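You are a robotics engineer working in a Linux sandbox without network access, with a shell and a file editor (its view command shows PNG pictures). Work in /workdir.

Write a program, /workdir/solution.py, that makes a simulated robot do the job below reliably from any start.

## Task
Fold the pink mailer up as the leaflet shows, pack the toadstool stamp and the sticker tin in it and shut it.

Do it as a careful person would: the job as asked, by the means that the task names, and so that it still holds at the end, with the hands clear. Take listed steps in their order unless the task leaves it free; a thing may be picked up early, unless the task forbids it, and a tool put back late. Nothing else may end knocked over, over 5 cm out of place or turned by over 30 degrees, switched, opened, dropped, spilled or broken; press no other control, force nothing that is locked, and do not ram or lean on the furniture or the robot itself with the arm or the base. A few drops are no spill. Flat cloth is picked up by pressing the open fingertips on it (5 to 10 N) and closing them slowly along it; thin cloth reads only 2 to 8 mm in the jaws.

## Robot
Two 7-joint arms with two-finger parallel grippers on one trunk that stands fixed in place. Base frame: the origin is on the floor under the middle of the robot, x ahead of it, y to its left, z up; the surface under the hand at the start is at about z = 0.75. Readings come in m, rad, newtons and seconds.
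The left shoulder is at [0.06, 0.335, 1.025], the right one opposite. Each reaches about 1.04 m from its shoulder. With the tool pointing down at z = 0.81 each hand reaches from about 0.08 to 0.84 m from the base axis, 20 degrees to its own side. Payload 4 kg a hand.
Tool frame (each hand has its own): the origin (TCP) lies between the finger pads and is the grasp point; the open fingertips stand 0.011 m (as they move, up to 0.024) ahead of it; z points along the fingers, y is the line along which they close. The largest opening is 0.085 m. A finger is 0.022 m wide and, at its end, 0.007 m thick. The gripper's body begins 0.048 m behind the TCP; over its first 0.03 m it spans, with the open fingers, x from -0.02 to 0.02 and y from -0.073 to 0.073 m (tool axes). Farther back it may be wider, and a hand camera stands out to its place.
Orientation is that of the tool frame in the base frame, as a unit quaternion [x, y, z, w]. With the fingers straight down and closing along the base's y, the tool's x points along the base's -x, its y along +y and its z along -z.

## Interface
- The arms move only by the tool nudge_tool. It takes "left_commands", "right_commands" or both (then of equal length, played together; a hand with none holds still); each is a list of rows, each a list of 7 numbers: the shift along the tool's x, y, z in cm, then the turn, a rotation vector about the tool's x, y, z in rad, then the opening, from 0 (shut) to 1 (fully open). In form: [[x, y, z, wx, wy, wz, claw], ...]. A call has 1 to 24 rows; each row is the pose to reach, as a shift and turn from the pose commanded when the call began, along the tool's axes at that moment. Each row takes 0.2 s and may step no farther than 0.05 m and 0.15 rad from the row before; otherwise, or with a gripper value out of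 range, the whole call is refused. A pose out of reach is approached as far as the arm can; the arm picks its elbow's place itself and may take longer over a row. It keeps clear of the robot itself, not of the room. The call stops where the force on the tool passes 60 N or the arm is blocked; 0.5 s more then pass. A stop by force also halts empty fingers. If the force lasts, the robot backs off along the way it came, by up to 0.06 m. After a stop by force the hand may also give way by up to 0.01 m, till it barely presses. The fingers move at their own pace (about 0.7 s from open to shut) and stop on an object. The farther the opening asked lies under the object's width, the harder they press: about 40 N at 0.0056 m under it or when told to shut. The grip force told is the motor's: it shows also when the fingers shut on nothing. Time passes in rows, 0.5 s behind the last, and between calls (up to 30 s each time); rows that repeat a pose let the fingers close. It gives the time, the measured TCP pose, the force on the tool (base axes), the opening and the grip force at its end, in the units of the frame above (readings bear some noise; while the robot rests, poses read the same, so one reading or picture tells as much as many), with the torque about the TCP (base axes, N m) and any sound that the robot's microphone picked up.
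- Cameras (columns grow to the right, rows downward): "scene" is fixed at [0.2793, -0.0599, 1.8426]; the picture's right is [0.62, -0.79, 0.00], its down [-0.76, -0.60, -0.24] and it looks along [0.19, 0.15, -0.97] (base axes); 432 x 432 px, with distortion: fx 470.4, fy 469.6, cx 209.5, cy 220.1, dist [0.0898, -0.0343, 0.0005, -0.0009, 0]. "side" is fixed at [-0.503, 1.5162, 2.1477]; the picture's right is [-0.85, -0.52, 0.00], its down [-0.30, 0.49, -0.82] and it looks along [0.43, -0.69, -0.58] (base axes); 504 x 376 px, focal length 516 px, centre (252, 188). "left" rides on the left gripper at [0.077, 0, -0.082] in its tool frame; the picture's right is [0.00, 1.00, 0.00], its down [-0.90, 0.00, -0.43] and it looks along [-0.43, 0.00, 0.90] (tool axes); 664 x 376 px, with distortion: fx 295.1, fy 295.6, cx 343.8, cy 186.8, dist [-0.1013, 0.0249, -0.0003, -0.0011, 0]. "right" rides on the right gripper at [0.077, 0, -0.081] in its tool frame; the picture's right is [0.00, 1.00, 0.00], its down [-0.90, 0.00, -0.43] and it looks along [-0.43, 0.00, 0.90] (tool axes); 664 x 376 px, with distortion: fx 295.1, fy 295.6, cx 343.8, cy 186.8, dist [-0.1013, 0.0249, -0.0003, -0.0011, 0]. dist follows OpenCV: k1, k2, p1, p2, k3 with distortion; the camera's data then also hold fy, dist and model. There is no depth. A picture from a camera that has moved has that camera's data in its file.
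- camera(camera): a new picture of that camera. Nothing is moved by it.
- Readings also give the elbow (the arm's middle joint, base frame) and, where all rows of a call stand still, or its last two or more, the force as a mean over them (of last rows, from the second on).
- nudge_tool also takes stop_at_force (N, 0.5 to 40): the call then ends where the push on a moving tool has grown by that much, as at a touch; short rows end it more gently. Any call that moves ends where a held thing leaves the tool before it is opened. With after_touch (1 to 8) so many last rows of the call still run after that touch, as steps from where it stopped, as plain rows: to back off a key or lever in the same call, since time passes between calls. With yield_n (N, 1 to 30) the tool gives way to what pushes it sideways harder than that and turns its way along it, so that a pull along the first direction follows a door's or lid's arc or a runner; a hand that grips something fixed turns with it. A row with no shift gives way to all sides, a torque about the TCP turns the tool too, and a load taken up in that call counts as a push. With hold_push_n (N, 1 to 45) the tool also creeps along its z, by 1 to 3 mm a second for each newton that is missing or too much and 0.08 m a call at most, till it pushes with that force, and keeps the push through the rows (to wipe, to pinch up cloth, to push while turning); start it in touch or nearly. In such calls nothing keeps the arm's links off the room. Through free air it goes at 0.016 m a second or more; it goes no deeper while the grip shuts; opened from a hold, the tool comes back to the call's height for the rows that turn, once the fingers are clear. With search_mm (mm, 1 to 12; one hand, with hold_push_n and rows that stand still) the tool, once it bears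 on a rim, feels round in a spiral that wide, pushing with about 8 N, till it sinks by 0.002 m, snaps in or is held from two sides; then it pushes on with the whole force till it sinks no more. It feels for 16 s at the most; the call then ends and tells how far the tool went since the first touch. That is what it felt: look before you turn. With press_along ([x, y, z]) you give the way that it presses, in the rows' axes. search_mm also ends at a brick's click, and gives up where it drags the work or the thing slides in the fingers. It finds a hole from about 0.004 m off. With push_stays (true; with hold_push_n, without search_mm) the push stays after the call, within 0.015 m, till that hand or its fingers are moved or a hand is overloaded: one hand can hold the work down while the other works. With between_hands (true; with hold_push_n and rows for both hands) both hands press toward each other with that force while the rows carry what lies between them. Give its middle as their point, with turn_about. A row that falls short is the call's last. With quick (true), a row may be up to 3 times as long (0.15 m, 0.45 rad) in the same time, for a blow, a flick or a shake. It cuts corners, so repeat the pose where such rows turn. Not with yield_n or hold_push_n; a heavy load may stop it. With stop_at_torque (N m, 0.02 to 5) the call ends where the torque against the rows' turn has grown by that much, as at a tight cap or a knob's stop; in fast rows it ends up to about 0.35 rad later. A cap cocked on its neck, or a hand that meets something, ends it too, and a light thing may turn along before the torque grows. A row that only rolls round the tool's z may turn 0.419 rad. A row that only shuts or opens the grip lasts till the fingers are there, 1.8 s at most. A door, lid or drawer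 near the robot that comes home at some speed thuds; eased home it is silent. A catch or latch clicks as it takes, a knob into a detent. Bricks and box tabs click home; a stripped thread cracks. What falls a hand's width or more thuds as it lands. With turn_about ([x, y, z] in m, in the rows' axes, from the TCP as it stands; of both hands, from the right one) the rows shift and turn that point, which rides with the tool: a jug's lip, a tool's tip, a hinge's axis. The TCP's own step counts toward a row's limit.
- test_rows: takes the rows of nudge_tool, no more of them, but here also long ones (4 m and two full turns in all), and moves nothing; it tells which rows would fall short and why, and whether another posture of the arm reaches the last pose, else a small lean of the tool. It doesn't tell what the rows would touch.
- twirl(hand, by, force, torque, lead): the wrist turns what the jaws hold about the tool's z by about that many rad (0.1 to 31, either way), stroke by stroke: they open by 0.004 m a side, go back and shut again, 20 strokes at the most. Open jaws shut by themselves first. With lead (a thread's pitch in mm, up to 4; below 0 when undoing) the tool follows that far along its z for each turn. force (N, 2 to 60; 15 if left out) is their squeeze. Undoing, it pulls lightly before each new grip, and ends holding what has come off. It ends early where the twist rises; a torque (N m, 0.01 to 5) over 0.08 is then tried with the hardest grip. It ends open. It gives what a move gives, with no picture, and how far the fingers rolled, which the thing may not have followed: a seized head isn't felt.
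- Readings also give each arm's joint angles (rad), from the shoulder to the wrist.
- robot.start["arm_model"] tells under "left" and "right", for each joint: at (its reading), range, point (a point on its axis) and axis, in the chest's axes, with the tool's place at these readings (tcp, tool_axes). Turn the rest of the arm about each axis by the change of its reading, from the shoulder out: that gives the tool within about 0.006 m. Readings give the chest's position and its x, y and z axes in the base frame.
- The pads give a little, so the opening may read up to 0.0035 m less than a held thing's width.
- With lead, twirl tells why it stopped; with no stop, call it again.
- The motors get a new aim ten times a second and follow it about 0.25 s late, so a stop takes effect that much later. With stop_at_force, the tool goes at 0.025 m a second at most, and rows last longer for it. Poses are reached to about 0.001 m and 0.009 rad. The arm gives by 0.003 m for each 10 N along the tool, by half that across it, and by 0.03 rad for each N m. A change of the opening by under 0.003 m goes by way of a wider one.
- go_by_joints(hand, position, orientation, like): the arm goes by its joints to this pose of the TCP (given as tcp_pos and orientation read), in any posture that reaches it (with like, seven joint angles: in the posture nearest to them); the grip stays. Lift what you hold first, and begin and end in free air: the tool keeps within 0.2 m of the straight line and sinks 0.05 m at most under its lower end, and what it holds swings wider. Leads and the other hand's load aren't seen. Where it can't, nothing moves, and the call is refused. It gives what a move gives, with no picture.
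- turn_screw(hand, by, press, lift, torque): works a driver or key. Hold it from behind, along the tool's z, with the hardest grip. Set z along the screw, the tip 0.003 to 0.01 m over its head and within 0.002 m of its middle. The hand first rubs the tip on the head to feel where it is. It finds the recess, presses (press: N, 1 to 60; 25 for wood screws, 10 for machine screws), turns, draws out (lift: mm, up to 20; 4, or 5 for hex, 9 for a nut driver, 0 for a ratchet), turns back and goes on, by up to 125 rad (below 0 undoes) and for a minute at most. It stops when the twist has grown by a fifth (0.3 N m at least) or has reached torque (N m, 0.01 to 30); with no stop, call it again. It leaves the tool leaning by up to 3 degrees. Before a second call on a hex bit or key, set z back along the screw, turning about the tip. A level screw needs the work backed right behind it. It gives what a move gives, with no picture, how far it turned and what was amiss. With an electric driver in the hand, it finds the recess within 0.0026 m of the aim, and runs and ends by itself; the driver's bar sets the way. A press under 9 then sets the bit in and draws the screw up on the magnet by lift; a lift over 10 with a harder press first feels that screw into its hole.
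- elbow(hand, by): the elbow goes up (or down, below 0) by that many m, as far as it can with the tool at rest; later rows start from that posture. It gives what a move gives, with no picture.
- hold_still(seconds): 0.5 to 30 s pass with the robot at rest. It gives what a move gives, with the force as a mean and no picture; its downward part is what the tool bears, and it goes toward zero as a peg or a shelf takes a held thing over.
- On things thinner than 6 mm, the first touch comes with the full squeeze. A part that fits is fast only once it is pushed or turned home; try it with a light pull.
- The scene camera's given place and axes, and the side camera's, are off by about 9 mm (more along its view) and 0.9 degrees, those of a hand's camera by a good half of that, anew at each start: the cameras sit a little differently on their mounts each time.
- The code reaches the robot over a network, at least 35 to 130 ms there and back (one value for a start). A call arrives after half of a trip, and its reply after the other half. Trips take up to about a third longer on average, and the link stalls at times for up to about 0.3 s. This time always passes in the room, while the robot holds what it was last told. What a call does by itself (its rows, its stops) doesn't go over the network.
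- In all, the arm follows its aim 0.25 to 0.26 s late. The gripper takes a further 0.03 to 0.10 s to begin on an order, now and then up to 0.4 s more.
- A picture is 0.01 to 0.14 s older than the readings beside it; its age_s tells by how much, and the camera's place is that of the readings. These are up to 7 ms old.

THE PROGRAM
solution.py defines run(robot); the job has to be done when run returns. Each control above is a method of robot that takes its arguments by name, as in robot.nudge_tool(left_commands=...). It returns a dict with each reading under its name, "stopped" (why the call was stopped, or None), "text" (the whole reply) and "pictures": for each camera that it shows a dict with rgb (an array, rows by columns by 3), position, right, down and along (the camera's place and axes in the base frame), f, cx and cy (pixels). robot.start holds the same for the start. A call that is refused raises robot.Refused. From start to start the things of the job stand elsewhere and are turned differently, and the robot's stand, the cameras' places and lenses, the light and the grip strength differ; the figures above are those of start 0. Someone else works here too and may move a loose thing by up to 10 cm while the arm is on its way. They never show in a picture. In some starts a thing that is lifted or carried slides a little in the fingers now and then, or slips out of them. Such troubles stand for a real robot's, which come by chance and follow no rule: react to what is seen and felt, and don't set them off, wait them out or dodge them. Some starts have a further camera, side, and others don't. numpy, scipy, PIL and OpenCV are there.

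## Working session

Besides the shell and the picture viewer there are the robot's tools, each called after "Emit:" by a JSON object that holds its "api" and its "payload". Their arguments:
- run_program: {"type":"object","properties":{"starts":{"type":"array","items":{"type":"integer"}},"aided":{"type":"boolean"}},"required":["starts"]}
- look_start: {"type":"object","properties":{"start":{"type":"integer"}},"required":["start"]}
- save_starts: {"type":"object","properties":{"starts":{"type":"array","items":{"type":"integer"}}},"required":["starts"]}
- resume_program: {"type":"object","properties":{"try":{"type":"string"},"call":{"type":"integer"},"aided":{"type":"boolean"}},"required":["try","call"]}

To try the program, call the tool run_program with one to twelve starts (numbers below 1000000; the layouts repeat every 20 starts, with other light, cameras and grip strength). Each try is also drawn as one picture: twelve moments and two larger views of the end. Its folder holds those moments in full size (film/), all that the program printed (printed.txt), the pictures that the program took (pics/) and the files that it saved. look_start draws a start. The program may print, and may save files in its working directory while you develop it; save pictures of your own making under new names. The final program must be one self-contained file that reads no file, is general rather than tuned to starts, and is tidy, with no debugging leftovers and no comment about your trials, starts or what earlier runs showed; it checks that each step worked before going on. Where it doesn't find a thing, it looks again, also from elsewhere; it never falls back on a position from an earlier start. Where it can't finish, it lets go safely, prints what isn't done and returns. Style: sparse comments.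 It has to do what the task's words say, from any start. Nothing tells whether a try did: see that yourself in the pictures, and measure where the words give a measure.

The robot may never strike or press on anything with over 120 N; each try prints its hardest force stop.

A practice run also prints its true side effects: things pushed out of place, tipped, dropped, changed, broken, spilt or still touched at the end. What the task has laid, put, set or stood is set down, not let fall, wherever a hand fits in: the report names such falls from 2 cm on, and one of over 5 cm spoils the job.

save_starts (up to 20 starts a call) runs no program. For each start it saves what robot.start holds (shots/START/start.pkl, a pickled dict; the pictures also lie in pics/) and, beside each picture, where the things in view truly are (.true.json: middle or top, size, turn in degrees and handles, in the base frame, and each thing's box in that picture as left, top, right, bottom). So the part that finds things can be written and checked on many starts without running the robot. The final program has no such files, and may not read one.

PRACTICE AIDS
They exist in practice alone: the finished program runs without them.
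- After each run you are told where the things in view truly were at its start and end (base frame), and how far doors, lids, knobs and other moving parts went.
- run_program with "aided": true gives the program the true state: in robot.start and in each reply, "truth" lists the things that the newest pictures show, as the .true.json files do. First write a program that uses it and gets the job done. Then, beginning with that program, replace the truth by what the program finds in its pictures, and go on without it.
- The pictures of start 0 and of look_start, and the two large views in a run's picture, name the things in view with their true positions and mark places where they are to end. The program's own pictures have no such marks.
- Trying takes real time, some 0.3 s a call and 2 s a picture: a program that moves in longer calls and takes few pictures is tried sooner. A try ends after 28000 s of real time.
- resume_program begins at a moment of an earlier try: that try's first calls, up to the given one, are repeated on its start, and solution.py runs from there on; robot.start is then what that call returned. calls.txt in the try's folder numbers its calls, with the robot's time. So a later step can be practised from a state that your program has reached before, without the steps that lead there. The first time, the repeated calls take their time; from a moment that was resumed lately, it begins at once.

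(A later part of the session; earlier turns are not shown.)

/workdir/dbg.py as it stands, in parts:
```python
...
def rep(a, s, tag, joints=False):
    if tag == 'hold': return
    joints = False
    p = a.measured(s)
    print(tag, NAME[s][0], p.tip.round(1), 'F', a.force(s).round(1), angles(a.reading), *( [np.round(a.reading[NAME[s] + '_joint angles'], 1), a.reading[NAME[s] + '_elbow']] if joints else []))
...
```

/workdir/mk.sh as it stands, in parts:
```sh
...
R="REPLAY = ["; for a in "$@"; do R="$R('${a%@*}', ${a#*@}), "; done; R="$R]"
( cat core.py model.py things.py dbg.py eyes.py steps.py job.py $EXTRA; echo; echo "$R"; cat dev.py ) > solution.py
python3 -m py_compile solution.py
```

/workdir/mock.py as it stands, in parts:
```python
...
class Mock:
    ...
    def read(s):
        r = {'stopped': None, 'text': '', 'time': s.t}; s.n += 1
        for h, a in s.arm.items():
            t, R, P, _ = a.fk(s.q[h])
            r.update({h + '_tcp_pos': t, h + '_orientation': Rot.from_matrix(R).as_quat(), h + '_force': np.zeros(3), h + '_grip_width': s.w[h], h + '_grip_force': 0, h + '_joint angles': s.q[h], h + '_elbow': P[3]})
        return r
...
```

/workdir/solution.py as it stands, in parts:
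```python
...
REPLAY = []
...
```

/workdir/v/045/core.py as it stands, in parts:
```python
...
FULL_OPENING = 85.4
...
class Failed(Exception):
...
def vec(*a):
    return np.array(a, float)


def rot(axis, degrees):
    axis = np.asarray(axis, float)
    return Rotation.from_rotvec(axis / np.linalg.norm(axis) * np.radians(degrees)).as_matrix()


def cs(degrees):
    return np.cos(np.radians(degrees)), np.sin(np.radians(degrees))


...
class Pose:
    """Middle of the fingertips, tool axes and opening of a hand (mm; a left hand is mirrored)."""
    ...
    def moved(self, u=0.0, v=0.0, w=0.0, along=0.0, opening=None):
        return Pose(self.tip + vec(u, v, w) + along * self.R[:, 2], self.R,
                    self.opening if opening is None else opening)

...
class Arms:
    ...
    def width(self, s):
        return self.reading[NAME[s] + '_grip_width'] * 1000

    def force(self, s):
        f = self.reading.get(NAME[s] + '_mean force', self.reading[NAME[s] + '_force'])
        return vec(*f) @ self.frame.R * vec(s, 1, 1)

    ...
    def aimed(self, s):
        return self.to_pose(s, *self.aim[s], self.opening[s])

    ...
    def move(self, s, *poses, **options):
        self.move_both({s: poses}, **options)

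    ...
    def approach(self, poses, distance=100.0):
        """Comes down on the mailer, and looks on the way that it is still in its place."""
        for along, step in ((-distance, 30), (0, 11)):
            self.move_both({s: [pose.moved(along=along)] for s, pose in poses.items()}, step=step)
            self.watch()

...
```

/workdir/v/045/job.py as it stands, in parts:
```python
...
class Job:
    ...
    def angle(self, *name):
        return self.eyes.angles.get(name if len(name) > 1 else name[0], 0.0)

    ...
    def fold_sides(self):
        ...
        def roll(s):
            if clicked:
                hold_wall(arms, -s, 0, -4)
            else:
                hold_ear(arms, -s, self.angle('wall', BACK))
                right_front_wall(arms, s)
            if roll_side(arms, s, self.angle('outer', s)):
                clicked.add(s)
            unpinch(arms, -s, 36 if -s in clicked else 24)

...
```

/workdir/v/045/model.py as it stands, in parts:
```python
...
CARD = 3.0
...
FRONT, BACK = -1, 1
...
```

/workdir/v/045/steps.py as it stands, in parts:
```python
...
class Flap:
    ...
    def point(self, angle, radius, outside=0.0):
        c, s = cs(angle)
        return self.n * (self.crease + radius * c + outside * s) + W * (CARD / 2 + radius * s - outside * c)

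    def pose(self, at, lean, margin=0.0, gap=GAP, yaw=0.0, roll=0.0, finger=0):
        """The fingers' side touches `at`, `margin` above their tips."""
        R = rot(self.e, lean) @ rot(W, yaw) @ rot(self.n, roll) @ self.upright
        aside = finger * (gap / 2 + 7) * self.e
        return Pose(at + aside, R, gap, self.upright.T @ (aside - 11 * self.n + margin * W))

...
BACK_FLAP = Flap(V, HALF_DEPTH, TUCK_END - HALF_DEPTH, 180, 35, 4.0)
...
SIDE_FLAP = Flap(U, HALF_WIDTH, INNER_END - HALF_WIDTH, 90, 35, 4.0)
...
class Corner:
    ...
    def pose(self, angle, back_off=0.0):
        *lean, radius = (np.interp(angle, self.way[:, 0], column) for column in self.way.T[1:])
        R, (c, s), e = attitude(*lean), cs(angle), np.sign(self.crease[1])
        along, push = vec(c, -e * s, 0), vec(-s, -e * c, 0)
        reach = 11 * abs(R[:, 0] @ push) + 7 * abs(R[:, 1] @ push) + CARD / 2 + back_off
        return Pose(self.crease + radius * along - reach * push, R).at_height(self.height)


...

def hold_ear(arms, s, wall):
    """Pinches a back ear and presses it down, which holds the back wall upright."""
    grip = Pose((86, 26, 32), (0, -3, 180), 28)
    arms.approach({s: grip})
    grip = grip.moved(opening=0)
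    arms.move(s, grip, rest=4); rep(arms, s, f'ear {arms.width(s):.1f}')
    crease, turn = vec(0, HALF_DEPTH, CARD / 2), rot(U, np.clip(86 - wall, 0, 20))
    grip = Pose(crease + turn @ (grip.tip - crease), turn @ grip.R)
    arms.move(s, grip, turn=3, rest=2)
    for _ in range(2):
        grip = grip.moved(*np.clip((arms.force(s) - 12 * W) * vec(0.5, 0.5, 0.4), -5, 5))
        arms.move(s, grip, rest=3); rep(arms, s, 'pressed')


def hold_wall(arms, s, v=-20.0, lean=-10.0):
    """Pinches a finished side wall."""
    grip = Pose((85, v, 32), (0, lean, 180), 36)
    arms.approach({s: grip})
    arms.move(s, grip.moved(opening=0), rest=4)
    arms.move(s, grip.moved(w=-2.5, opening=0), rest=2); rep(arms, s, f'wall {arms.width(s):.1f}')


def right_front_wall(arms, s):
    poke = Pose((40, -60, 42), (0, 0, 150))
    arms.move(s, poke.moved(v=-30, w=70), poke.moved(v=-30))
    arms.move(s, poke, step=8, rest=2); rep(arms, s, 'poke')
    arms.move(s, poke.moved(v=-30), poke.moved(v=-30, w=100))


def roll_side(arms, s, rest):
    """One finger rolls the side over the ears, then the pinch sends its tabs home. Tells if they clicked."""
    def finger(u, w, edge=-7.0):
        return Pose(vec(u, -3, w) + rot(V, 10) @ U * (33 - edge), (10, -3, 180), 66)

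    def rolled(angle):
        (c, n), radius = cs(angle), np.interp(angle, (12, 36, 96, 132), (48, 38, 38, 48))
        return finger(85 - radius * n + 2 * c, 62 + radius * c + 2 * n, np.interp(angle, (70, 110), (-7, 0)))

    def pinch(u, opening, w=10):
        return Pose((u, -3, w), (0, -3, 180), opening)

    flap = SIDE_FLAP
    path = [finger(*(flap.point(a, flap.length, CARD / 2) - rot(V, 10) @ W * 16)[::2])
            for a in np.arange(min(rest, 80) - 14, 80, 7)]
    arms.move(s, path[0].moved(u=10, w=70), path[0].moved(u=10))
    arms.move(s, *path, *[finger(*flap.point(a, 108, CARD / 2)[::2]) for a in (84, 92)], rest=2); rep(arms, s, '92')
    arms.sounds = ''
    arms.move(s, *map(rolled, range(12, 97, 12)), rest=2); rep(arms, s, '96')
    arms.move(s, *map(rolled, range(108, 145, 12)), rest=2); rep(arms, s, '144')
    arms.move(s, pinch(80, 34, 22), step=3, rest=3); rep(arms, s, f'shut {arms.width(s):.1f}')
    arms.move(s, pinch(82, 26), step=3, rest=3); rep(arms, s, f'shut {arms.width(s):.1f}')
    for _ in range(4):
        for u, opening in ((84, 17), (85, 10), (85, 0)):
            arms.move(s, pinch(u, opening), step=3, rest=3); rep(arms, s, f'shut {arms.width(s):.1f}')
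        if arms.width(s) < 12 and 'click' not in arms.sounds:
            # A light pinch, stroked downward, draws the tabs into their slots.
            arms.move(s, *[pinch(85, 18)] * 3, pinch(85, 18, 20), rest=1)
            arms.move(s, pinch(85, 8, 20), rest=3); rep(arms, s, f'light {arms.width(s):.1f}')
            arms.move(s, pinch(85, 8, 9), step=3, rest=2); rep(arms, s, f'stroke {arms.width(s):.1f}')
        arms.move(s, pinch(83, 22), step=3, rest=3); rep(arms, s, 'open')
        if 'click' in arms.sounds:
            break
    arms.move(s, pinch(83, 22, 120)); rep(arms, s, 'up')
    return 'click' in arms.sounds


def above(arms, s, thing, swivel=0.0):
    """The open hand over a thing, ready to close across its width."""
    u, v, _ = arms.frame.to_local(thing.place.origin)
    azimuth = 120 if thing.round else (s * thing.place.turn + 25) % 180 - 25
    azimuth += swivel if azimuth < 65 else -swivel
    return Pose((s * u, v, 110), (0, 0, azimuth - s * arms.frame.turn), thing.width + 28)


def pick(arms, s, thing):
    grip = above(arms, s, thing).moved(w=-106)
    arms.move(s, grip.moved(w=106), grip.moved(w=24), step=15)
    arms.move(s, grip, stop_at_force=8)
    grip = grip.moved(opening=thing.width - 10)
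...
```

```bash
cd /workdir && for r in runs/045_start* runs/041_start*; do f=$r/dev.txt; [ -f $f ] || f=$r/printed.txt; echo "== $r"; grep -B1 -A5 -m1 "> click the right inner" $f | grep -E "SEEN|ear |pressed|poke" | sed -E 's/ (lfe|liw|low|lwt|rbe|rfe|tf|row|rwt|riw|outer.|ear..|inner.|top.)=-?[0-9]+//g' | cut -c1-110; done | head -110
```

```text
== runs/045_start78
[248] SEEN 516,73 1 wall-=80 wall+=76 1.000
[253] ear 3.0 l [85.4 25.  31.5] F [ 0.2 -0.2  0. ] 518,73 1 t0 bw=76 fw=80 lbe=90
[255] pressed l [85.6 21.4 25.2] F [ 0.5 -1.5  6.2] 522,72 3 t0 bw=87 fw=80 lbe=88
[256] pressed l [85.4 21.3 25. ] F [ 1.5 -2.7  9.7] 522,72 3 t0 bw=87 fw=80 lbe=88
[258] poke r [ 39.9 -60.6  41.6] F [ 0.1 -0.1 -0.2] 523,71 3 t0 bw=87 fw=89 lbe=88
== runs/045_start80
[225] SEEN 518,70 2 wall-=80 wall+=75 1.000
[230] ear 2.7 l [85.3 25.9 31.6] F [0.  0.2 0. ] 519,70 2 t0 bw=75 fw=80 lbe=89
[232] pressed l [85.4 21.5 24.9] F [ 0.4 -2.3  7. ] 523,69 4 t0 bw=87 fw=80 lbe=88
[233] pressed l [85.3 21.4 24.7] F [ 0.5 -1.3  9. ] 523,69 4 t0 bw=87 fw=80 lbe=88
[235] poke r [ 39.3 -60.7  42. ] F [ 0.3 -0.3  0.2] 525,68 5 t0 bw=87 fw=88 lbe=87
== runs/045_start81
[256] SEEN 519,73 1 wall-=80 wall+=71 1.000
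[261] ear 2.7 l [86.5 26.5 31.8] F [-0.2 -0.1  0. ] 520,74 1 t0 bw=71 fw=80 lbe=89
[263] pressed l [86.1 19.8 23.7] F [-0.2 -2.2  8.1] 523,72 3 t0 bw=87 fw=80 lbe=88
[264] pressed l [86.2 20.  23.5] F [ 0.3 -1.9  9.4] 523,72 3 t0 bw=87 fw=80 lbe=88
[266] poke r [ 41.  -60.3  42.3] F [ 0.2 -0.3 -0. ] 525,71 4 t0 bw=87 fw=88 lbe=86
== runs/045_start83
[235] SEEN 520,70 2 wall-=81 wall+=75 1.000
[240] ear 3.1 l [85.3 26.2 31.9] F [-0.  -0.  -0.3] 520,70 2 t0 bw=76 fw=82 lbe=89
[242] pressed l [85.9 21.2 26.5] F [ 1.1 -2.8  7.4] 523,69 4 t0 bw=86 fw=82 lbe=88
[243] pressed l [85.8 21.1 26. ] F [ 1.  -1.5  9.5] 523,69 4 t0 bw=87 fw=82 lbe=88
[245] poke r [ 39.9 -60.   42.1] F [ 0.7 -0.6  0.2] 524,68 5 t0 bw=87 fw=92 lbe=87
== runs/045_start85
[227] SEEN 520,72 1 wall-=80 wall+=76 1.000
[232] ear 2.8 l [85.2 26.9 32.3] F [ 0.  -0.4 -0.1] 522,71 1 t0 bw=76 fw=80 lbe=89
[234] pressed l [86.3 21.4 27. ] F [ 1.  -3.9  9.4] 523,71 3 t0 bw=87 fw=80 lbe=88
[235] pressed l [86.2 21.3 26.8] F [ 0.3 -1.   8.8] 523,71 3 t0 bw=87 fw=80 lbe=88
[237] poke r [ 39.6 -61.2  42.6] F [ 0.2 -0.6  0.1] 524,70 3 t0 bw=87 fw=90 lbe=87
== runs/045_start87
[243] SEEN 519,71 -0 wall-=79 wall+=74 1.000
[248] ear 2.6 l [86.1 24.9 31.7] F [ 0.  -0.1 -0. ] 520,71 1 t0 bw=75 fw=79 lbe=89
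[250] pressed l [85.3 21.4 24.8] F [ 0.9 -1.8  6. ] 524,69 2 t0 bw=87 fw=79 lbe=88
[251] pressed l [85.5 21.3 24. ] F [-0.1 -3.2 10.3] 524,70 1 t0 bw=88 fw=79 lbe=88
[253] poke r [ 39.3 -61.1  42.5] F [ 0.2 -0.2  0.3] 526,69 3 t0 bw=89 fw=88 lbe=87
== runs/045_start88
[239] SEEN 517,70 1 wall-=79 wall+=75 1.000
[244] ear 2.7 l [86.4 26.5 31.3] F [0.3 0.3 0.8] 519,71 1 t0 bw=75 fw=79 lbe=89
[246] pressed l [85.9 21.1 24.9] F [ 0.7 -1.9  6.9] 520,70 2 t0 bw=87 fw=79 lbe=88
[247] pressed l [86.  20.4 23.5] F [ 0.7 -3.   7.8] 520,70 2 t0 bw=89 fw=79 lbe=88
[249] poke r [ 40.6 -60.4  42.4] F [ 0.3 -0.4  0.4] 525,67 5 t0 bw=90 fw=87 lbe=86
== runs/045_start91
[224] SEEN 519,71 1 wall-=76 wall+=74 1.000
[229] ear 3.2 l [87.1 27.5 32. ] F [-0.   0.2  0. ] 522,71 2 t0 bw=75 fw=76 lbe=89
[231] pressed l [85.1 21.3 25.5] F [ 0.7 -3.   8.2] 522,69 2 t0 bw=87 fw=76 lbe=89
[232] pressed l [85.1 21.2 25.3] F [ 0.7 -2.3  9.6] 522,69 2 t0 bw=87 fw=76 lbe=89
[234] poke r [ 39.3 -60.1  43.1] F [ 0.1 -0.4 -0.1] 525,68 4 t0 bw=88 fw=90 lbe=87
== runs/045_start93
[245] SEEN 519,68 1 wall-=80 wall+=75 1.000
[250] ear 2.7 l [86.5 26.3 31.2] F [ 0.1  0.2 -0.1] 519,69 2 t0 bw=75 fw=80 lbe=89
[252] pressed l [85.4 21.3 25.4] F [ 0.1 -3.1  8.4] 522,66 4 t0 bw=86 fw=80 lbe=87
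[253] pressed l [85.2 21.  25.4] F [ 0.1 -0.6  8.9] 522,66 4 t0 bw=87 fw=80 lbe=88
[255] poke r [ 40.7 -60.6  42.2] F [ 0.5 -0.1  0.1] 524,65 5 t0 bw=87 fw=90 lbe=86
== runs/045_start96
[235] SEEN 521,69 2 wall-=80 wall+=75 1.000
[240] ear 2.8 l [85.7 26.1 31.4] F [-0.  -0.   0.1] 523,68 3 t0 bw=75 fw=80 lbe=89
[242] pressed l [84.9 20.9 24.5] F [ 0.7 -2.7  6.7] 524,67 3 t0 bw=87 fw=80 lbe=88
[243] pressed l [85.1 20.9 24.4] F [ 0.  -1.5  7.8] 524,67 3 t0 bw=87 fw=80 lbe=88
[245] poke r [ 40.4 -60.1  41.2] F [ 0.6 -0.5  0. ] 527,66 5 t0 bw=87 fw=89 lbe=86
== runs/045_start97
[244] SEEN 517,70 1 wall-=79 wall+=75 1.000
[249] ear 2.7 l [85.9 25.6 31.8] F [-0.1 -0.1 -0.1] 519,70 2 t0 bw=76 fw=79 lbe=90
[251] pressed l [85.2 20.8 25.7] F [ 1.3 -1.9  7.6] 522,68 3 t0 bw=87 fw=79 lbe=88
[252] pressed l [85.3 20.6 25.8] F [ 0.7 -3.3  9.6] 522,68 3 t0 bw=87 fw=79 lbe=88
[254] poke r [ 40.4 -59.6  42.9] F [ 0.1 -0.2 -0.1] 524,67 4 t0 bw=87 fw=89 lbe=87
== runs/045_start98
[247] SEEN 523,70 2 wall-=81 wall+=74 1.000
[252] ear 2.9 l [84.8 26.2 31.3] F [-0.2  0.2 -0. ] 526,68 3 t0 bw=74 fw=81 lbe=88
[254] pressed l [86.8 21.3 24. ] F [ 1.2 -1.6  6.6] 528,70 4 t0 bw=87 fw=81 lbe=88
[255] pressed l [86.7 21.2 23.8] F [ 1.8 -2.4  9.4] 528,70 4 t0 bw=87 fw=81 lbe=88
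[257] poke r [ 39.5 -58.9  41.4] F [ 0.2 -0.2  0.1] 529,69 4 t0 bw=87 fw=91 lbe=88
== runs/041_start62
[250] SEEN 516,70 1 wall-=81 wall+=74 1.000
[255] ear 2.9 l [86.  25.9 31.5] F [-0.1 -0.1  0.3] 516,70 2 t0 bw=75 fw=81 lbe=90
[257] pressed l [86.5 20.8 25.4] F [ 1.  -0.7  6.8] 520,69 4 t0 bw=87 fw=81 lbe=88
[258] pressed l [86.4 20.8 25. ] F [ 0.1 -1.4 10. ] 520,69 4 t0 bw=87 fw=81 lbe=88
[260] poke r [ 39.8 -61.   42.7] F [ 0.2 -0.2  0.2] 522,68 5 t0 bw=87 fw=88 lbe=87
== runs/041_start64
[258] SEEN 522,69 3 wall-=80 wall+=75 1.000
[263] ear 2.7 l [86.6 25.8 31.8] F [0.2 0.1 0.2] 522,71 3 t0 bw=75 fw=80 lbe=90
[265] pressed l [85.  20.8 25.5] F [ 1.7 -2.2  8.1] 525,69 4 t0 bw=87 fw=80 lbe=89
[266] pressed l [85.1 20.7 25.3] F [ 0.4 -2.   9.1] 525,69 4 t0 bw=87 fw=80 lbe=88
[268] poke r [ 40.9 -61.   41.7] F [ 0.  -0.5 -0. ] 527,67 6 t0 bw=87 fw=89 lbe=87
== runs/041_start66
[225] SEEN 515,71 1 wall-=81 wall+=74 1.000
[230] ear 2.8 l [86.4 25.7 31.3] F [0.2 0.1 0.1] 516,72 2 t0 bw=74 fw=80 lbe=89
[232] pressed l [86.3 20.8 24.7] F [ 0.5 -1.8  6.5] 520,70 4 t0 bw=87 fw=80 lbe=88
[233] pressed l [86.2 20.7 24.4] F [ 0.9 -0.6  9. ] 520,70 4 t0 bw=87 fw=80 lbe=88
[235] poke r [ 39.1 -59.4  42. ] F [ 0.  -0.3  0.3] 521,70 5 t0 bw=87 fw=90 lbe=87
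== runs/041_start70
[243] SEEN 522,68 2 wall-=79 wall+=74 1.000
[248] ear 3.1 l [85.7 25.1 32.5] F [-0.1 -0.1 -0. ] 525,67 4 t0 bw=74 fw=79 lbe=88
[250] pressed l [86.7 20.5 25. ] F [ 1.3 -2.4  6.6] 528,68 5 t0 bw=87 fw=79 lbe=88
[251] pressed l [86.4 20.2 24. ] F [ 1.4 -2.5  9. ] 528,68 5 t0 bw=88 fw=79 lbe=88
[253] poke r [ 40.4 -59.   41.8] F [ 0.3 -0.   0.1] 529,67 6 t0 bw=89 fw=89 lbe=87
== runs/041_start72
[241] SEEN 520,71 1 wall-=81 wall+=74 1.000
[246] ear 2.9 l [85.7 26.6 31.8] F [-0.1 -0.5  0. ] 520,71 2 t0 bw=75 fw=81 lbe=89
[248] pressed l [86.2 21.1 25.5] F [ 1.1 -3.3  8.4] 522,70 3 t0 bw=87 fw=81 lbe=88
[249] pressed l [86.1 20.9 25.4] F [ 0.7 -2.3  9. ] 522,70 3 t0 bw=87 fw=81 lbe=88
[251] poke r [ 40.1 -59.5  43.1] F [ 0.3 -0.3  0.2] 524,69 5 t0 bw=87 fw=91 lbe=87
== runs/041_start77
[245] SEEN 519,71 0 wall-=79 wall+=75 1.000
[250] ear 2.7 l [85.3 25.8 31.4] F [-0.2 -0.1  0.1] 520,71 1 t0 bw=75 fw=79 lbe=89
[252] pressed l [85.3 21.1 25.1] F [ 0.5 -2.4  6.6] 523,70 2 t0 bw=87 fw=79 lbe=88
[253] pressed l [85.4 20.5 23.9] F [ 0.5 -3.2  8.6] 523,70 2 t0 bw=88 fw=79 lbe=88
[255] poke r [ 40.4 -60.5  41.6] F [-0.  -0.4  0.2] 525,69 3 t0 bw=89 fw=89 lbe=87
== runs/041_start78
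[274] SEEN 517,73 0 wall-=81 wall+=75 1.000
```

```bash
cd /workdir && python3 - <<'E'
import re
s=open('steps.py').read()
a=s.index('def hold_ear'); b=s.index('def hold_wall')
s=s[:a]+'''def with_back_wall(pose, angle):
    """The pose as it turns with the back wall."""
    crease, turn = BACK_FLAP.point(0, 0), rot(U, angle)
    return Pose(crease + turn @ (pose.tip - crease), turn @ pose.R, pose.opening)


def hold_ear(arms, s, wall):
    """Pinches a back ear and presses it down, which holds the back wall upright."""
    grip = with_back_wall(Pose((86, 26, 32), (0, -3, 180), 28), max(wall - 75, 0))
    arms.approach({s: grip})
    grip = grip.moved(opening=0)
    arms.move(s, grip, rest=4); rep(arms, s, f'ear {arms.width(s):.1f}')
    grip = with_back_wall(grip, np.clip(86 - wall, -6, 20))
    arms.move(s, grip, turn=3, rest=2)
    for _ in range(2):
        grip = grip.moved(*np.clip((arms.force(s) - 12 * W) * vec(0.5, 0.5, 0.4), -5, 5))
        arms.move(s, grip, rest=3); rep(arms, s, 'pressed')


'''+s[b:]
a=s.index('def roll_side'); b=s.index('def above')
s=s[:a]+'''def pinch(u, opening, w=10):
    return Pose((u, -3, w), (0, -3, 180), opening)


def roll_side(arms, s, rest):
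    """One finger of the open hand rolls the side over the ears."""
    def finger(u, w, edge=-7.0):
        return Pose(vec(u, -3, w) + rot(V, 10) @ U * (33 - edge), (10, -3, 180), 66)

    def rolled(angle):
        (c, n), radius = cs(angle), np.interp(angle, (12, 36, 96, 132), (48, 38, 38, 48))
        return finger(85 - radius * n + 2 * c, 62 + radius * c + 2 * n, np.interp(angle, (70, 110), (-7, 0)))

    flap = SIDE_FLAP
    path = [finger(*(flap.point(a, flap.length, CARD / 2) - rot(V, 10) @ W * 16)[::2])
            for a in np.arange(min(rest, 80) - 14, 80, 7)]
    arms.move(s, path[0].moved(u=10, w=70), path[0].moved(u=10))
    arms.move(s, *path, *[finger(*flap.point(a, 108, CARD / 2)[::2]) for a in (84, 92)], rest=2); rep(arms, s, '92')
    arms.move(s, *map(rolled, range(12, 97, 12)), rest=2); rep(arms, s, '96')
    arms.move(s, *map(rolled, range(108, 145, 12)), rest=2); rep(arms, s, '144')


def gather_side(arms, s):
    """Takes a side that is already curled between the fingers; the outer one stands it up."""
    wide = FULL_OPENING
    arms.move(s, pinch(88, wide, 150), pinch(88, wide, 60)); rep(arms, s, 'over')
    arms.move(s, pinch(88, wide, 24), step=8, rest=1); rep(arms, s, 'down')
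    arms.move(s, pinch(92 - wide / 2, wide, 24), step=5, rest=1); rep(arms, s, 'stood')
    for gap in (70, 55, 45):
        arms.move(s, pinch(92 - gap / 2, gap, 24), step=3, rest=2); rep(arms, s, f'gap {arms.width(s):.1f}')


def pinch_home(arms, s, by_ear):
    """Pinches the rolled side until its tabs click into the base, and tells if they did."""
    arms.sounds = ''
    arms.move(s, pinch(80, 34, 22), step=3, rest=3); rep(arms, s, f'shut {arms.width(s):.1f}')
    arms.move(s, pinch(82, 26), step=3, rest=3); rep(arms, s, f'shut {arms.width(s):.1f}')
    for tilt in (-3, -3, -3, 6, 5, 0):
        for u, opening in ((84, 17), (85, 10), (85, 0)):
            arms.move(s, pinch(u, opening), step=3, rest=3); rep(arms, s, f'shut {arms.width(s):.1f}')
        if arms.width(s) < 12 and 'click' not in arms.sounds:
            # A light pinch, stroked downward, draws the tabs into their slots.
            arms.move(s, *[pinch(85, 18)] * 3, pinch(85, 18, 20), rest=1)
            arms.move(s, pinch(85, 8, 20), rest=3); rep(arms, s, f'light {arms.width(s):.1f}')
            arms.move(s, pinch(85, 8, 9), step=3, rest=2); rep(arms, s, f'stroke {arms.width(s):.1f}')
            if by_ear and 'click' not in arms.sounds and not OLD():
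                # A back wall that is off upright stands in the way of the side's top.
                arms.move(-s, with_back_wall(arms.aimed(-s), tilt), turn=3, rest=2); rep(arms, -s, 'eased')
        arms.move(s, pinch(83, 22), step=3, rest=3); rep(arms, s, 'open')
        if 'click' in arms.sounds or (OLD() and tilt == 6):
            break
    arms.move(s, pinch(83, 22, 120)); rep(arms, s, 'up')
    return 'click' in arms.sounds


def OLD():
    return REPLAY and len(_REC.log) < REPLAY[0][1] and REPLAY[0][1] > 280


'''+s[b:]
open('steps.py','w').write(s)
j=open('job.py').read()
j=j.replace('''                right_front_wall(arms, s)
            if roll_side(arms, s, self.angle('outer', s)):
                clicked.add(s)
''','''                if self.angle('wall', FRONT) < 85:
                    right_front_wall(arms, s)
            if self.angle('top', s) + self.angle('inner', s) > 60:
                gather_side(arms, s)
            else:
                roll_side(arms, s, self.angle('outer', s))
            if pinch_home(arms, s, by_ear=not clicked):
                clicked.add(s)
''')
open('job.py','w').write(j)
E
cat > t13.py <<'E'

def _stop(self):
    raise Failed('test over')
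Job.pack = _stop
E
EXTRA=t13.py ./mk.sh 045_start88@266; sed -n '262,270p' runs/045_start88/calls.txt | cut -c1-150
```

```text
262 510.4 s nudge_tool
263 512.0 s nudge_tool
264 514.8 s nudge_tool
265 517.0 s nudge_tool
266 518.9 s nudge_tool
267 520.4 s nudge_tool
268 521.9 s nudge_tool
269 523.4 s nudge_tool
270 525.0 s nudge_tool
```

Emit:
{"api": "resume_program", "payload": {"try": "045_start88", "call": 266, "aided": true}}

```text
start 88: the program ran to its end; ended at 850 s after 184 calls; force stops 0; side effects: none; picture: runs/046_start88/film.png
truly, at the start (base frame, m): pink mailer middle [0.47, 0.014, 0.751], turned -59.0 degrees; toadstool stamp middle [0.463, 0.25, 0.759], turned -178.0 degrees; pink mailer inside top [0.473, 0.017, 0.753], turned -59.0 degrees; sticker tin middle [0.489, -0.268, 0.758], turned -115.0 degrees; pink mailer left back ear middle [0.484, 0.149, 0.751], turned to 0.0 degrees (shut 90.0, open 0.0); pink mailer left lid wing middle [0.561, 0.184, 0.751], turned to 0.0 degrees (shut 90.0, open 0.0); pink mailer left inner wall middle [0.376, 0.172, 0.751], turned to 0.0 degrees (shut 90.0, open 0.0); pink mailer left wall top middle [0.393, 0.144, 0.751], turned to 0.0 degrees (shut 90.0, open 0.0); pink mailer left outer wall middle [0.409, 0.116, 0.751], turned to -0.0 degrees (shut 90.0, open 0.0); pink mailer right inner wall middle [0.564, -0.143, 0.751], turned to 0.0 degrees (shut 90.0, open 0.0); pink mailer right front ear middle [0.455, -0.12, 0.751], turned to -0.0 degrees (shut 90.0, open 0.0); pink mailer right wall top middle [0.547, -0.115, 0.751], turned to 0.0 degrees (shut 90.0, open 0.0); pink mailer lid middle [0.611, 0.099, 0.751], turned to -0.0 degrees (shut 90.0, open 0.0);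 pink mailer back wall middle [0.541, 0.057, 0.751], turned to -0.0 degrees (shut 90.0, open 0.0); pink mailer right outer wall middle [0.53, -0.087, 0.751], turned to -0.0 degrees (shut 90.0, open 0.0); pink mailer tuck flap middle [0.678, 0.139, 0.751], turned to -0.0 degrees (shut 90.0, open 0.0)
truly, at the end (base frame, m): pink mailer middle [0.525, 0.072, 0.751], turned -87.0 degrees; toadstool stamp middle [0.463, 0.42, 0.759], turned -177.0 degrees; pink mailer inside top [0.529, 0.073, 0.753], turned -87.0 degrees; sticker tin middle [0.488, -0.354, 0.758], turned -115.0 degrees; pink mailer left lid wing middle [0.572, 0.173, 0.863], turned to -0.1 degrees (shut 90.0, open 0.0); pink mailer right lid wing middle [0.581, -0.023, 0.863], turned to 0.0 degrees (shut 90.0, open 0.0); pink mailer left inner wall middle [0.517, 0.24, 0.803], turned to 0.9 degrees (shut 90.0, open 0.0); pink mailer left wall top middle [0.518, 0.213, 0.785], turned to 0.9 degrees (shut 90.0, open 0.0); pink mailer tuck flap middle [0.575, 0.075, 0.94], turned to 0.8 degrees (shut 90.0, open 0.0); pink mailer right wall top middle [0.529, -0.013, 0.811], turned to 87.5 degrees (shut 90.0, open 0.0); pink mailer left outer wall middle [0.52, 0.186, 0.767], turned to 32.3 degrees (shut 90.0, open 0.0); pink mailer left back ear middle [0.55, 0.159, 0.779], turned to 89.1 degrees (shut 90.0, open 0.0); pink mailer right outer wall middle [0.529, -0.016, 0.781], turned to 89.6 degrees (shut 90.0, open 0.0); pink mailer lid middle [0.577, 0.075, 0.862], turned to -0.7 degrees (shut 90.0, open 0.0); pink mailer left front ear middle [0.489, 0.157, 0.781], turned to 87.8 degrees (shut 90.0, open 0.0); pink mailer right inner wall middle [0.529, -0.009, 0.782], turned to 92.5 degrees (shut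 90.0, open 0.0)
truly, parts that move: pink mailer left back ear turns from 90 (shut) to 0 (open) degrees: 0 at the start, -33.8 to 169.2 on the way, 89.1 at the end; pink mailer left lid wing turns from 90 (shut) to 0 (open) degrees: 0 at the start, -0.1 to 0 on the way, -0.1 at the end; pink mailer left inner wall turns from 90 (shut) to 0 (open) degrees: 0 at the start, 0 to 5.6 on the way, 0.9 at the end; pink mailer left wall top turns from 90 (shut) to 0 (open) degrees: 0 at the start, -0.9 to 6.3 on the way, 0.9 at the end; pink mailer left outer wall turns from 90 (shut) to 0 (open) degrees: -0 at the start, -0.1 to 87.1 on the way, 32.3 at the end; pink mailer right inner wall turns from 90 (shut) to 0 (open) degrees: 0 at the start, 0 to 108.9 on the way, 92.5 at the end; pink mailer right front ear turns from 90 (shut) to 0 (open) degrees: -0 at the start, -41 to 170.8 on the way, 89.5 at the end; pink mailer right wall top turns from 90 (shut) to 0 (open) degrees: 0 at the start, -0.8 to 99.1 on the way, 87.5 at the end
0 lfe=88 liw=1 low=32 rbe=89 rfe=89 riw=93 row=90 rwt=88
[426] eased l [86.1 23.1 21.8] F [-0.1  0.7  3.6] 526,73 2 t0 bw=91 lbe=90 lfe=88 liw=1 low=32 rbe=90 rfe=90 riw=93 row=90 rwt=88
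[427] open r [83.2 -2.3 11.1] F [ 0.1 -0.2 -0.1] 526,73 2 t0 bw=91 lbe=90 lfe=88 liw=1 low=32 rbe=90 rfe=90 riw=92 row=90 rwt=88
[428] shut 17.1 r [84.3 -2.4 11.1] F [ 0.2 -0.2  0.1] 526,73 2 t0 bw=91 lbe=90 lfe=88 low=32 rbe=90 rfe=90 riw=92 row=90 rwt=88
[429] shut 10.0 r [84.3 -2.5 11. ] F [-0.  -0.1 -0.4] 526,73 2 t0 bw=91 lbe=90 lfe=88 low=32 rbe=90 rfe=90 riw=92 row=90 rwt=88
[430] shut 9.3 r [84.6 -2.7 11. ] F [ 0.3 -0.3  0.4] 525,73 2 t0 bw=91 lbe=90 lfe=88 low=32 rbe=90 rfe=90 riw=93 row=90 rwt=88
[432] light 9.5 r [84.5 -3.3 21.3] F [-0.5  0.1 -0.3] 525,72 2 t0 lbe=90 lfe=88 low=32 rbe=90 rfe=90 riw=93 row=90 rwt=88
[433] stroke 9.5 r [84.2 -1.4 13.2] F [1.3 0.  5. ] 525,73 2 t0 bw=91 lbe=90 lfe=88 low=32 rbe=90 rfe=90 riw=93 row=90 rwt=88
[434] eased l [85.9 22.9 21.1] F [-0.3  2.2  7. ] 525,73 2 t0 bw=91 lbe=90 lfe=88 low=32 rbe=90 rfe=90 riw=93 row=90 rwt=88
[435] open r [83.3 -2.8 11.4] F [ 0.2  0.2 -0.2] 525,73 2 t0 bw=91 lbe=90 lfe=88 low=32 rbe=90 rfe=90 riw=93 row=90 rwt=88
[436] shut 17.1 r [83.3 -2.8 11.3] F [-0.2 -0.1 -0. ] 525,73 2 t0 bw=91 lbe=90 lfe=88 low=32 rbe=90 rfe=90 riw=93 row=90 rwt=88
[437] shut 9.8 r [84.  -2.8 11.2] F [-0.2 -0.1 -0.3] 525,73 2 t0 bw=91 lbe=90 lfe=88 low=32 rbe=90 rfe=90 riw=93 row=90 rwt=88
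[438] shut 9.6 r [84.1 -2.9 11.1] F [0.2 0.1 0.1] 525,73 2 t0 bw=91 lbe=90 lfe=88 low=32 rbe=90 rfe=89 riw=93 row=90 rwt=88
[440] light 9.4 r [84.4 -2.7 21. ] F [-0.9  0.  -0.1] 525,73 2 t0 lbe=90 lfe=88 low=32 rbe=90 rfe=90 riw=93 row=90 rwt=88
[441] stroke 9.4 r [84.2 -1.3 13.5] F [0.7 0.  5. ] 525,73 2 t0 bw=91 lbe=90 lfe=88 low=32 rbe=90 rfe=90 riw=93 row=90 rwt=88
[442] eased l [86.  22.6 21.1] F [0.2 2.  7.3] 525,73 2 t0 bw=91 lbe=90 lfe=88 low=32 rbe=90 rfe=90 riw=93 row=90 rwt=88
[443] open r [81.9 -2.6 12. ] F [ 0.3  0.1 -0. ] 525,73 2 t0 bw=91 lbe=90 lfe=88 low=32 rbe=90 rfe=90 riw=93 row=90 rwt=88
[444] up r [ 84.   -2.6 122.5] F [ 0.5  0.3 -0.1] 525,73 2 t0 bw=91 fw=87 lbe=90 lfe=88 low=32 rwt=88
[450] SEEN 525,73 2 wall-=87 wall+=90 ear+-=93 ear++=86 outer+=89 top+=86 inner+=98 ear--=92 ear-+=89 outer-=33 0.999
[450] Stopped: could not click the right inner wall home. Not done: fold the side walls, pack the stamp and the tin, shut the lid.
END 525,72 3 t0 bw=91 fw=87 lbe=89 lfe=88 low=32 rbe=90 rfe=90 riw=92 row=90 rwt=88
```

```bash
cd /workdir && sed -E 's/ (lfe|liw|low|lwt|tf)=-?[0-9]+//g' runs/046_start88/dev.txt | head -75 | cut -c1-170
```

```text
[266] stroke 10.7 r [86.6 -1.6 12.9] F [ 3.1 -1.1  7.5] 526,69 4 t0 fw=87 lbe=87 rbe=90 rfe=90 riw=110 row=90 rwt=70
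[267] eased l [88.5 22.9 23.4] F [1.  1.2 0.1] 522,72 3 t0 bw=88 lbe=88 rbe=90 rfe=90 riw=98 row=90 rwt=82
[268] open r [82.1 -2.3 10. ] F [-0.2  0.3  0.2] 523,70 4 t0 fw=87 lbe=86 rbe=90 rfe=89 riw=97 row=90 rwt=82
[269] shut 16.7 r [83.2 -1.6 10.1] F [ 0.3 -0.1 -0.2] 524,70 5 t0 fw=87 lbe=86 rbe=90 rfe=89 riw=97 row=90 rwt=82
[270] shut 10.8 r [84.7 -1.8  9.6] F [ 1.4 -1.2  1.6] 524,71 4 t0 fw=87 lbe=87 rbe=90 rfe=90 riw=97 row=90 rwt=83
[271] shut 10.5 r [84.2 -3.2  9.5] F [ 2.2 -1.9  1.2] 523,72 4 t0 fw=87 lbe=88 rbe=90 rfe=90 riw=98 row=90 rwt=83
[273] light 10.8 r [84.7 -3.4 19.1] F [ 2.2 -1.9  0.3] 525,71 5 t0 fw=87 lbe=87 rbe=90 rfe=90 riw=97 row=90 rwt=84
[274] stroke 10.8 r [84.6 -1.3 12.6] F [ 2.2 -1.8  7.2] 525,72 5 t0 fw=87 lbe=87 rbe=90 rfe=90 riw=97 row=90 rwt=84
[275] eased l [89.5 25.4 26. ] F [2.7 1.8 0. ] 525,71 4 t0 fw=87 lbe=87 rbe=90 rfe=90 riw=97 row=90 rwt=84
[276] open r [82.6 -2.6  9.9] F [0.1 0.4 0.1] 524,69 5 t0 fw=87 lbe=86 rbe=89 rfe=89 riw=96 row=90 rwt=84
[277] shut 16.6 r [83.9 -1.8  9.8] F [-0.1  0.2 -0.1] 524,70 4 t0 fw=87 lbe=86 rbe=89 rfe=89 riw=96 row=90 rwt=84
[278] shut 11.3 r [84.8 -1.8  9.4] F [ 2.  -0.7 -0. ] 523,71 4 t0 fw=87 lbe=87 rbe=89 rfe=90 riw=96 row=90 rwt=84
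[279] shut 9.9 r [84.2 -3.7  9.6] F [ 2.2 -2.8  0. ] 523,72 3 t0 fw=87 lbe=88 rbe=90 rfe=90 riw=96 row=90 rwt=84
[281] light 10.7 r [84.9 -2.  20.2] F [ 0.9 -0.9 -0. ] 522,71 3 t0 bw=86 lbe=87 rbe=90 rfe=90 riw=96 row=90 rwt=85
[282] stroke 10.7 r [84.6  0.1 13.6] F [ 1.4 -0.6  5.6] 523,71 4 t0 bw=86 lbe=87 rbe=90 rfe=90 riw=96 row=90 rwt=85
[283] eased l [88.2 22.1 22.1] F [1.4 1.3 0.5] 523,71 4 t0 bw=91 lbe=87 rbe=90 rfe=90 riw=96 row=90 rwt=85
[284] open r [82.  -1.9 10.8] F [0.  0.1 0. ] 523,71 4 t0 fw=87 lbe=87 rbe=90 rfe=90 riw=94 row=90 rwt=85
[285] shut 16.8 r [83.3 -1.8 10.6] F [ 0.1 -0.4 -0.2] 523,71 4 t0 fw=87 lbe=87 rbe=90 rfe=90 riw=94 row=90 rwt=85
[286] shut 10.9 r [84.2 -2.1 10.3] F [ 0.8 -0.1  0.2] 522,71 3 t0 fw=87 lbe=88 rbe=90 rfe=90 riw=95 row=90 rwt=85
[287] shut 9.7 r [83.8 -3.4 10.4] F [ 0.9 -2.3  0. ] 522,72 3 t0 bw=91 lbe=88 rbe=90 rfe=90 riw=95 row=90 rwt=85
[289] light 10.3 r [83.7 -2.9 19.3] F [ 1.8 -1.   0. ] 522,72 3 t0 lbe=88 rbe=90 rfe=90 riw=95 row=90 rwt=85
[290] stroke 10.3 r [83.5 -0.8 12.3] F [ 2.3 -0.1  5.4] 523,72 3 t0 bw=91 lbe=88 rbe=90 rfe=90 riw=95 row=90 rwt=85
[291] eased l [88.4 23.2 21.8] F [3.  2.8 3.9] 523,72 3 t0 bw=91 lbe=88 rbe=90 rfe=90 riw=95 row=90 rwt=85
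[292] open r [81.9 -1.9 10.3] F [0.  0.  0.1] 519,71 1 t0 bw=91 lbe=89 rbe=90 rfe=89 riw=94 row=90 rwt=85
[293] shut 17.0 r [83.1 -2.2 10.8] F [-0.1 -0.1 -0. ] 519,71 1 t0 bw=91 lbe=89 rbe=90 rfe=89 riw=94 row=90 rwt=85
[294] shut 10.2 r [84.1 -2.4 10.9] F [ 0.3 -0.2 -0.2] 519,71 1 t0 bw=91 lbe=89 rbe=90 rfe=89 riw=94 row=90 rwt=85
[295] shut 9.7 r [84.5 -2.6 10.8] F [ 2.3 -1.3  0.6] 519,71 1 t0 bw=91 lbe=89 rbe=90 rfe=90 riw=95 row=90 rwt=85
[297] light 9.4 r [84.2 -2.  20.4] F [ 0.5 -0.5  0. ] 519,71 1 t0 lbe=90 rbe=90 rfe=90 riw=95 row=90 rwt=85
[298]   STOP stopped in row 5 (right hand): the held thing left the tool; the commanded pose is now the measured one
[299] stroke 9.4 r [84.4 -0.9 12.5] F [0.6 0.8 4.7] 519,71 1 t0 bw=91 lbe=90 rbe=90 rfe=90 riw=95 row=90 rwt=86
[300] eased l [86.2 22.4 21.8] F [1.4 2.5 9.3] 519,71 1 t0 bw=91 lbe=90 rbe=90 rfe=90 riw=95 row=90 rwt=86
[301] open r [83.2 -2.5 10.1] F [-0.   0.3  0.1] 519,71 1 t0 bw=91 lbe=90 rbe=90 rfe=90 riw=94 row=90 rwt=86
[302] up r [ 83.7  -2.5 120.3] F [ 0.2 -0.2 -0.3] 519,71 1 t0 bw=91 fw=87 lbe=90 rwt=86
[308] SEEN 519,71 1 wall-=86 wall+=91 ear+-=93 ear++=86 outer+=89 top+=85 inner+=100 ear--=92 ear-+=89 outer-=33 0.999
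[308] > click the right inner wall home
[313] ear 2.7 l [86.4 18.9 21.6] F [-0.1  0.1 -0.1] 520,72 2 t0 bw=91 fw=87 lbe=89 rbe=90 riw=94 rwt=86
[315] pressed l [85.7 22.4 23.5] F [ 0.6 -1.4  5.3] 525,69 4 t4 bw=91 fw=87 lbe=87 riw=94 rwt=86
[316] pressed l [85.9 21.1 21. ] F [ 0.1 -1.6  6. ] 525,69 4 t1 bw=91 fw=87 lbe=87 riw=94 rwt=86
[317] over r [86.5 -2.7 62. ] F [ 0.1  0.6 -0.1] 525,69 4 t0 lbe=87 rbe=90 rfe=89 riw=94 row=90 rwt=86
[318] down r [87.2 -3.  24.5] F [-0.6  0.5 -1.1] 525,69 4 t0 fw=87 lbe=87 rbe=90 rfe=89 riw=94 row=90 rwt=86
[319] stood r [49.5 -2.9 24.9] F [ 1.8 -1.   0.2] 525,70 4 t0 bw=91 fw=87 lbe=87 rbe=90 rfe=89 riw=94 row=90 rwt=86
[320] gap 69.7 r [56.7 -2.8 24.9] F [ 0.1 -0.2  0.2] 525,71 3 t0 fw=87 lbe=88 rbe=90 rfe=90 riw=94 row=90 rwt=86
[321] gap 54.4 r [64.6 -2.1 25.2] F [-0.1  0.   0.2] 525,71 3 t0 fw=87 lbe=88 rbe=90 rfe=90 riw=94 row=90 rwt=86
[322] gap 45.0 r [69.3 -2.8 24.7] F [-0.1 -0.3 -0.4] 525,71 3 t0 fw=87 lbe=88 rbe=90 rfe=90 riw=94 row=90 rwt=86
[323] shut 33.5 r [79.9 -2.4 21.8] F [-0.1 -0.2  0.3] 525,71 3 t0 fw=87 lbe=88 rbe=90 rfe=90 riw=94 row=90 rwt=86
[324] shut 25.4 r [82.  -2.5 10.7] F [-0.2  0.2 -0.1] 525,71 3 t0 fw=87 lbe=88 rbe=90 rfe=90 riw=94 row=90 rwt=86
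[325] shut 16.3 r [83.7 -2.2 10.7] F [-0.1 -0.1 -0.2] 525,71 3 t0 fw=87 lbe=88 rbe=90 rfe=90 riw=94 row=90 rwt=86
[326] shut 10.0 r [85.  -2.3 10.2] F [ 0.2 -0.3 -0. ] 525,71 3 t0 fw=87 lbe=88 rbe=90 rfe=90 riw=95 row=90 rwt=86
[327] shut 9.4 r [84.9 -2.9 10.2] F [-0.  -1.7 -0.2] 524,71 3 t0 fw=87 lbe=88 rbe=90 rfe=90 riw=95 row=90 rwt=86
[329] light 10.0 r [84.8 -3.1 20.3] F [ 1.6 -0.6  0.3] 524,71 3 t0 lbe=88 rbe=90 rfe=90 riw=95 row=90 rwt=86
[330] stroke 10.0 r [84.5 -1.6 12.6] F [ 2.  -0.5  5.1] 524,72 3 t0 bw=91 lbe=89 rbe=90 rfe=90 riw=94 row=90 rwt=86
[331] eased l [87.  22.8 21.2] F [1.5 0.3 3.6] 524,72 3 t0 bw=90 lbe=89 rbe=90 rfe=90 riw=94 row=90 rwt=86
[332] open r [82.4 -3.4 10.5] F [ 0.1 -0.2  0.2] 524,72 3 t0 fw=87 lbe=89 rbe=90 rfe=89 riw=94 row=90 rwt=86
[333] shut 17.3 r [83.6 -2.6 10.5] F [0.2 0.2 0.1] 524,71 3 t0 fw=87 lbe=89 rbe=90 rfe=89 riw=94 row=90 rwt=86
[334] shut 10.9 r [84.7 -2.8 10.4] F [-0.2 -0.3 -0.8] 524,71 3 t0 fw=87 lbe=89 rbe=90 rfe=89 riw=94 row=90 rwt=86
[335] shut 9.7 r [85.  -3.3 10.4] F [ 1.6 -2.5  2.5] 524,71 2 t0 bw=90 lbe=89 rbe=90 rfe=90 riw=94 row=90 rwt=86
[337] light 10.1 r [84.9 -3.7 19.5] F [ 1.  -0.7  0. ] 524,71 2 t0 bw=90 lbe=89 rbe=90 rfe=90 riw=94 row=90 rwt=86
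[338] stroke 9.8 r [84.7 -1.6 12.3] F [ 1.9 -0.8  4.8] 524,72 2 t0 bw=90 lbe=89 rbe=90 rfe=90 riw=94 row=90 rwt=86
[339] eased l [86.6 22.8 22.4] F [1.5 0.1 3.8] 524,72 2 t0 bw=88 lbe=89 rbe=90 rfe=90 riw=94 row=90 rwt=86
[340] open r [83.2 -3.1 10.6] F [ 0.2  0.3 -0. ] 524,71 2 t0 fw=87 lbe=89 rbe=89 rfe=89 riw=93 row=90 rwt=86
[341] shut 17.2 r [83.2 -3.1 10.5] F [-0.3  0.2 -0. ] 523,71 2 t0 fw=87 lbe=89 rbe=89 rfe=89 riw=93 row=90 rwt=86
[342] shut 10.8 r [84.6 -3.3 10.1] F [ 0.3 -0.4 -0.3] 523,71 2 t0 bw=88 lbe=89 rbe=89 rfe=89 riw=93 row=90 rwt=86
[343] shut 9.6 r [85. -3. 10.] F [ 1.2 -2.1  0.3] 524,71 2 t0 bw=88 lbe=89 rbe=90 rfe=90 riw=94 row=90 rwt=86
[345] light 9.9 r [85.2 -3.5 20.7] F [ 0.3 -0.6 -0.2] 523,71 2 t0 bw=88 lbe=89 rbe=90 rfe=90 riw=94 row=90 rwt=86
[346] stroke 9.9 r [85.  -0.9 13.3] F [ 1.  -0.3  4.9] 524,71 2 t0 bw=88 lbe=89 rbe=90 rfe=90 riw=94 row=90 rwt=87
[347] eased l [86.3 24.2 23.9] F [0.8 0.5 3.2] 524,71 2 t0 bw=85 lbe=89 rbe=90 rfe=90 riw=94 row=90 rwt=87
[348] open r [82.9 -3.1 10.4] F [ 0.3 -0.1 -0.1] 524,71 2 t0 fw=87 lbe=89 rbe=89 rfe=89 riw=93 row=90 rwt=86
[349] shut 17.1 r [84.  -3.2 10.5] F [-0.1  0.1 -0.3] 524,71 2 t0 bw=85 lbe=89 rbe=89 rfe=89 riw=93 row=90 rwt=86
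[350] shut 10.7 r [84.7 -3.4 10.2] F [-0.3 -0.1 -0.2] 524,71 2 t0 bw=85 lbe=89 rbe=89 rfe=89 riw=93 row=90 rwt=86
[351] shut 9.6 r [84.8 -3.5 10.2] F [ 2.3 -1.4  0.1] 524,71 2 t0 bw=85 lbe=89 rbe=90 rfe=90 riw=94 row=90 rwt=87
[353] light 10.1 r [84.9 -3.1 20.8] F [ 1.8 -1.4  0.1] 524,71 2 t0 bw=85 lbe=89 rbe=90 rfe=90 riw=94 row=90 rwt=86
[354] stroke 9.3 r [84.7 -1.2 13.1] F [ 1.9 -0.7  4.9] 524,71 2 t0 bw=85 lbe=89 rbe=90 rfe=90 riw=94 row=90 rwt=87
[355] eased l [86.3 21.6 20.2] F [0.2 2.2 2.5] 523,72 2 t0 bw=91 lbe=89 rbe=90 rfe=90 riw=94 row=90 rwt=87
[356] open r [82.4 -2.8 11.3] F [-0.   0.1  0.1] 523,71 2 t0 fw=87 lbe=89 rbe=90 rfe=90 riw=93 row=90 rwt=86
[357] shut 17.3 r [83.5 -2.7 11. ] F [ 0.  -0.1 -0.1] 523,71 2 t0 bw=91 lbe=89 rbe=90 rfe=90 riw=93 row=90 rwt=86
```

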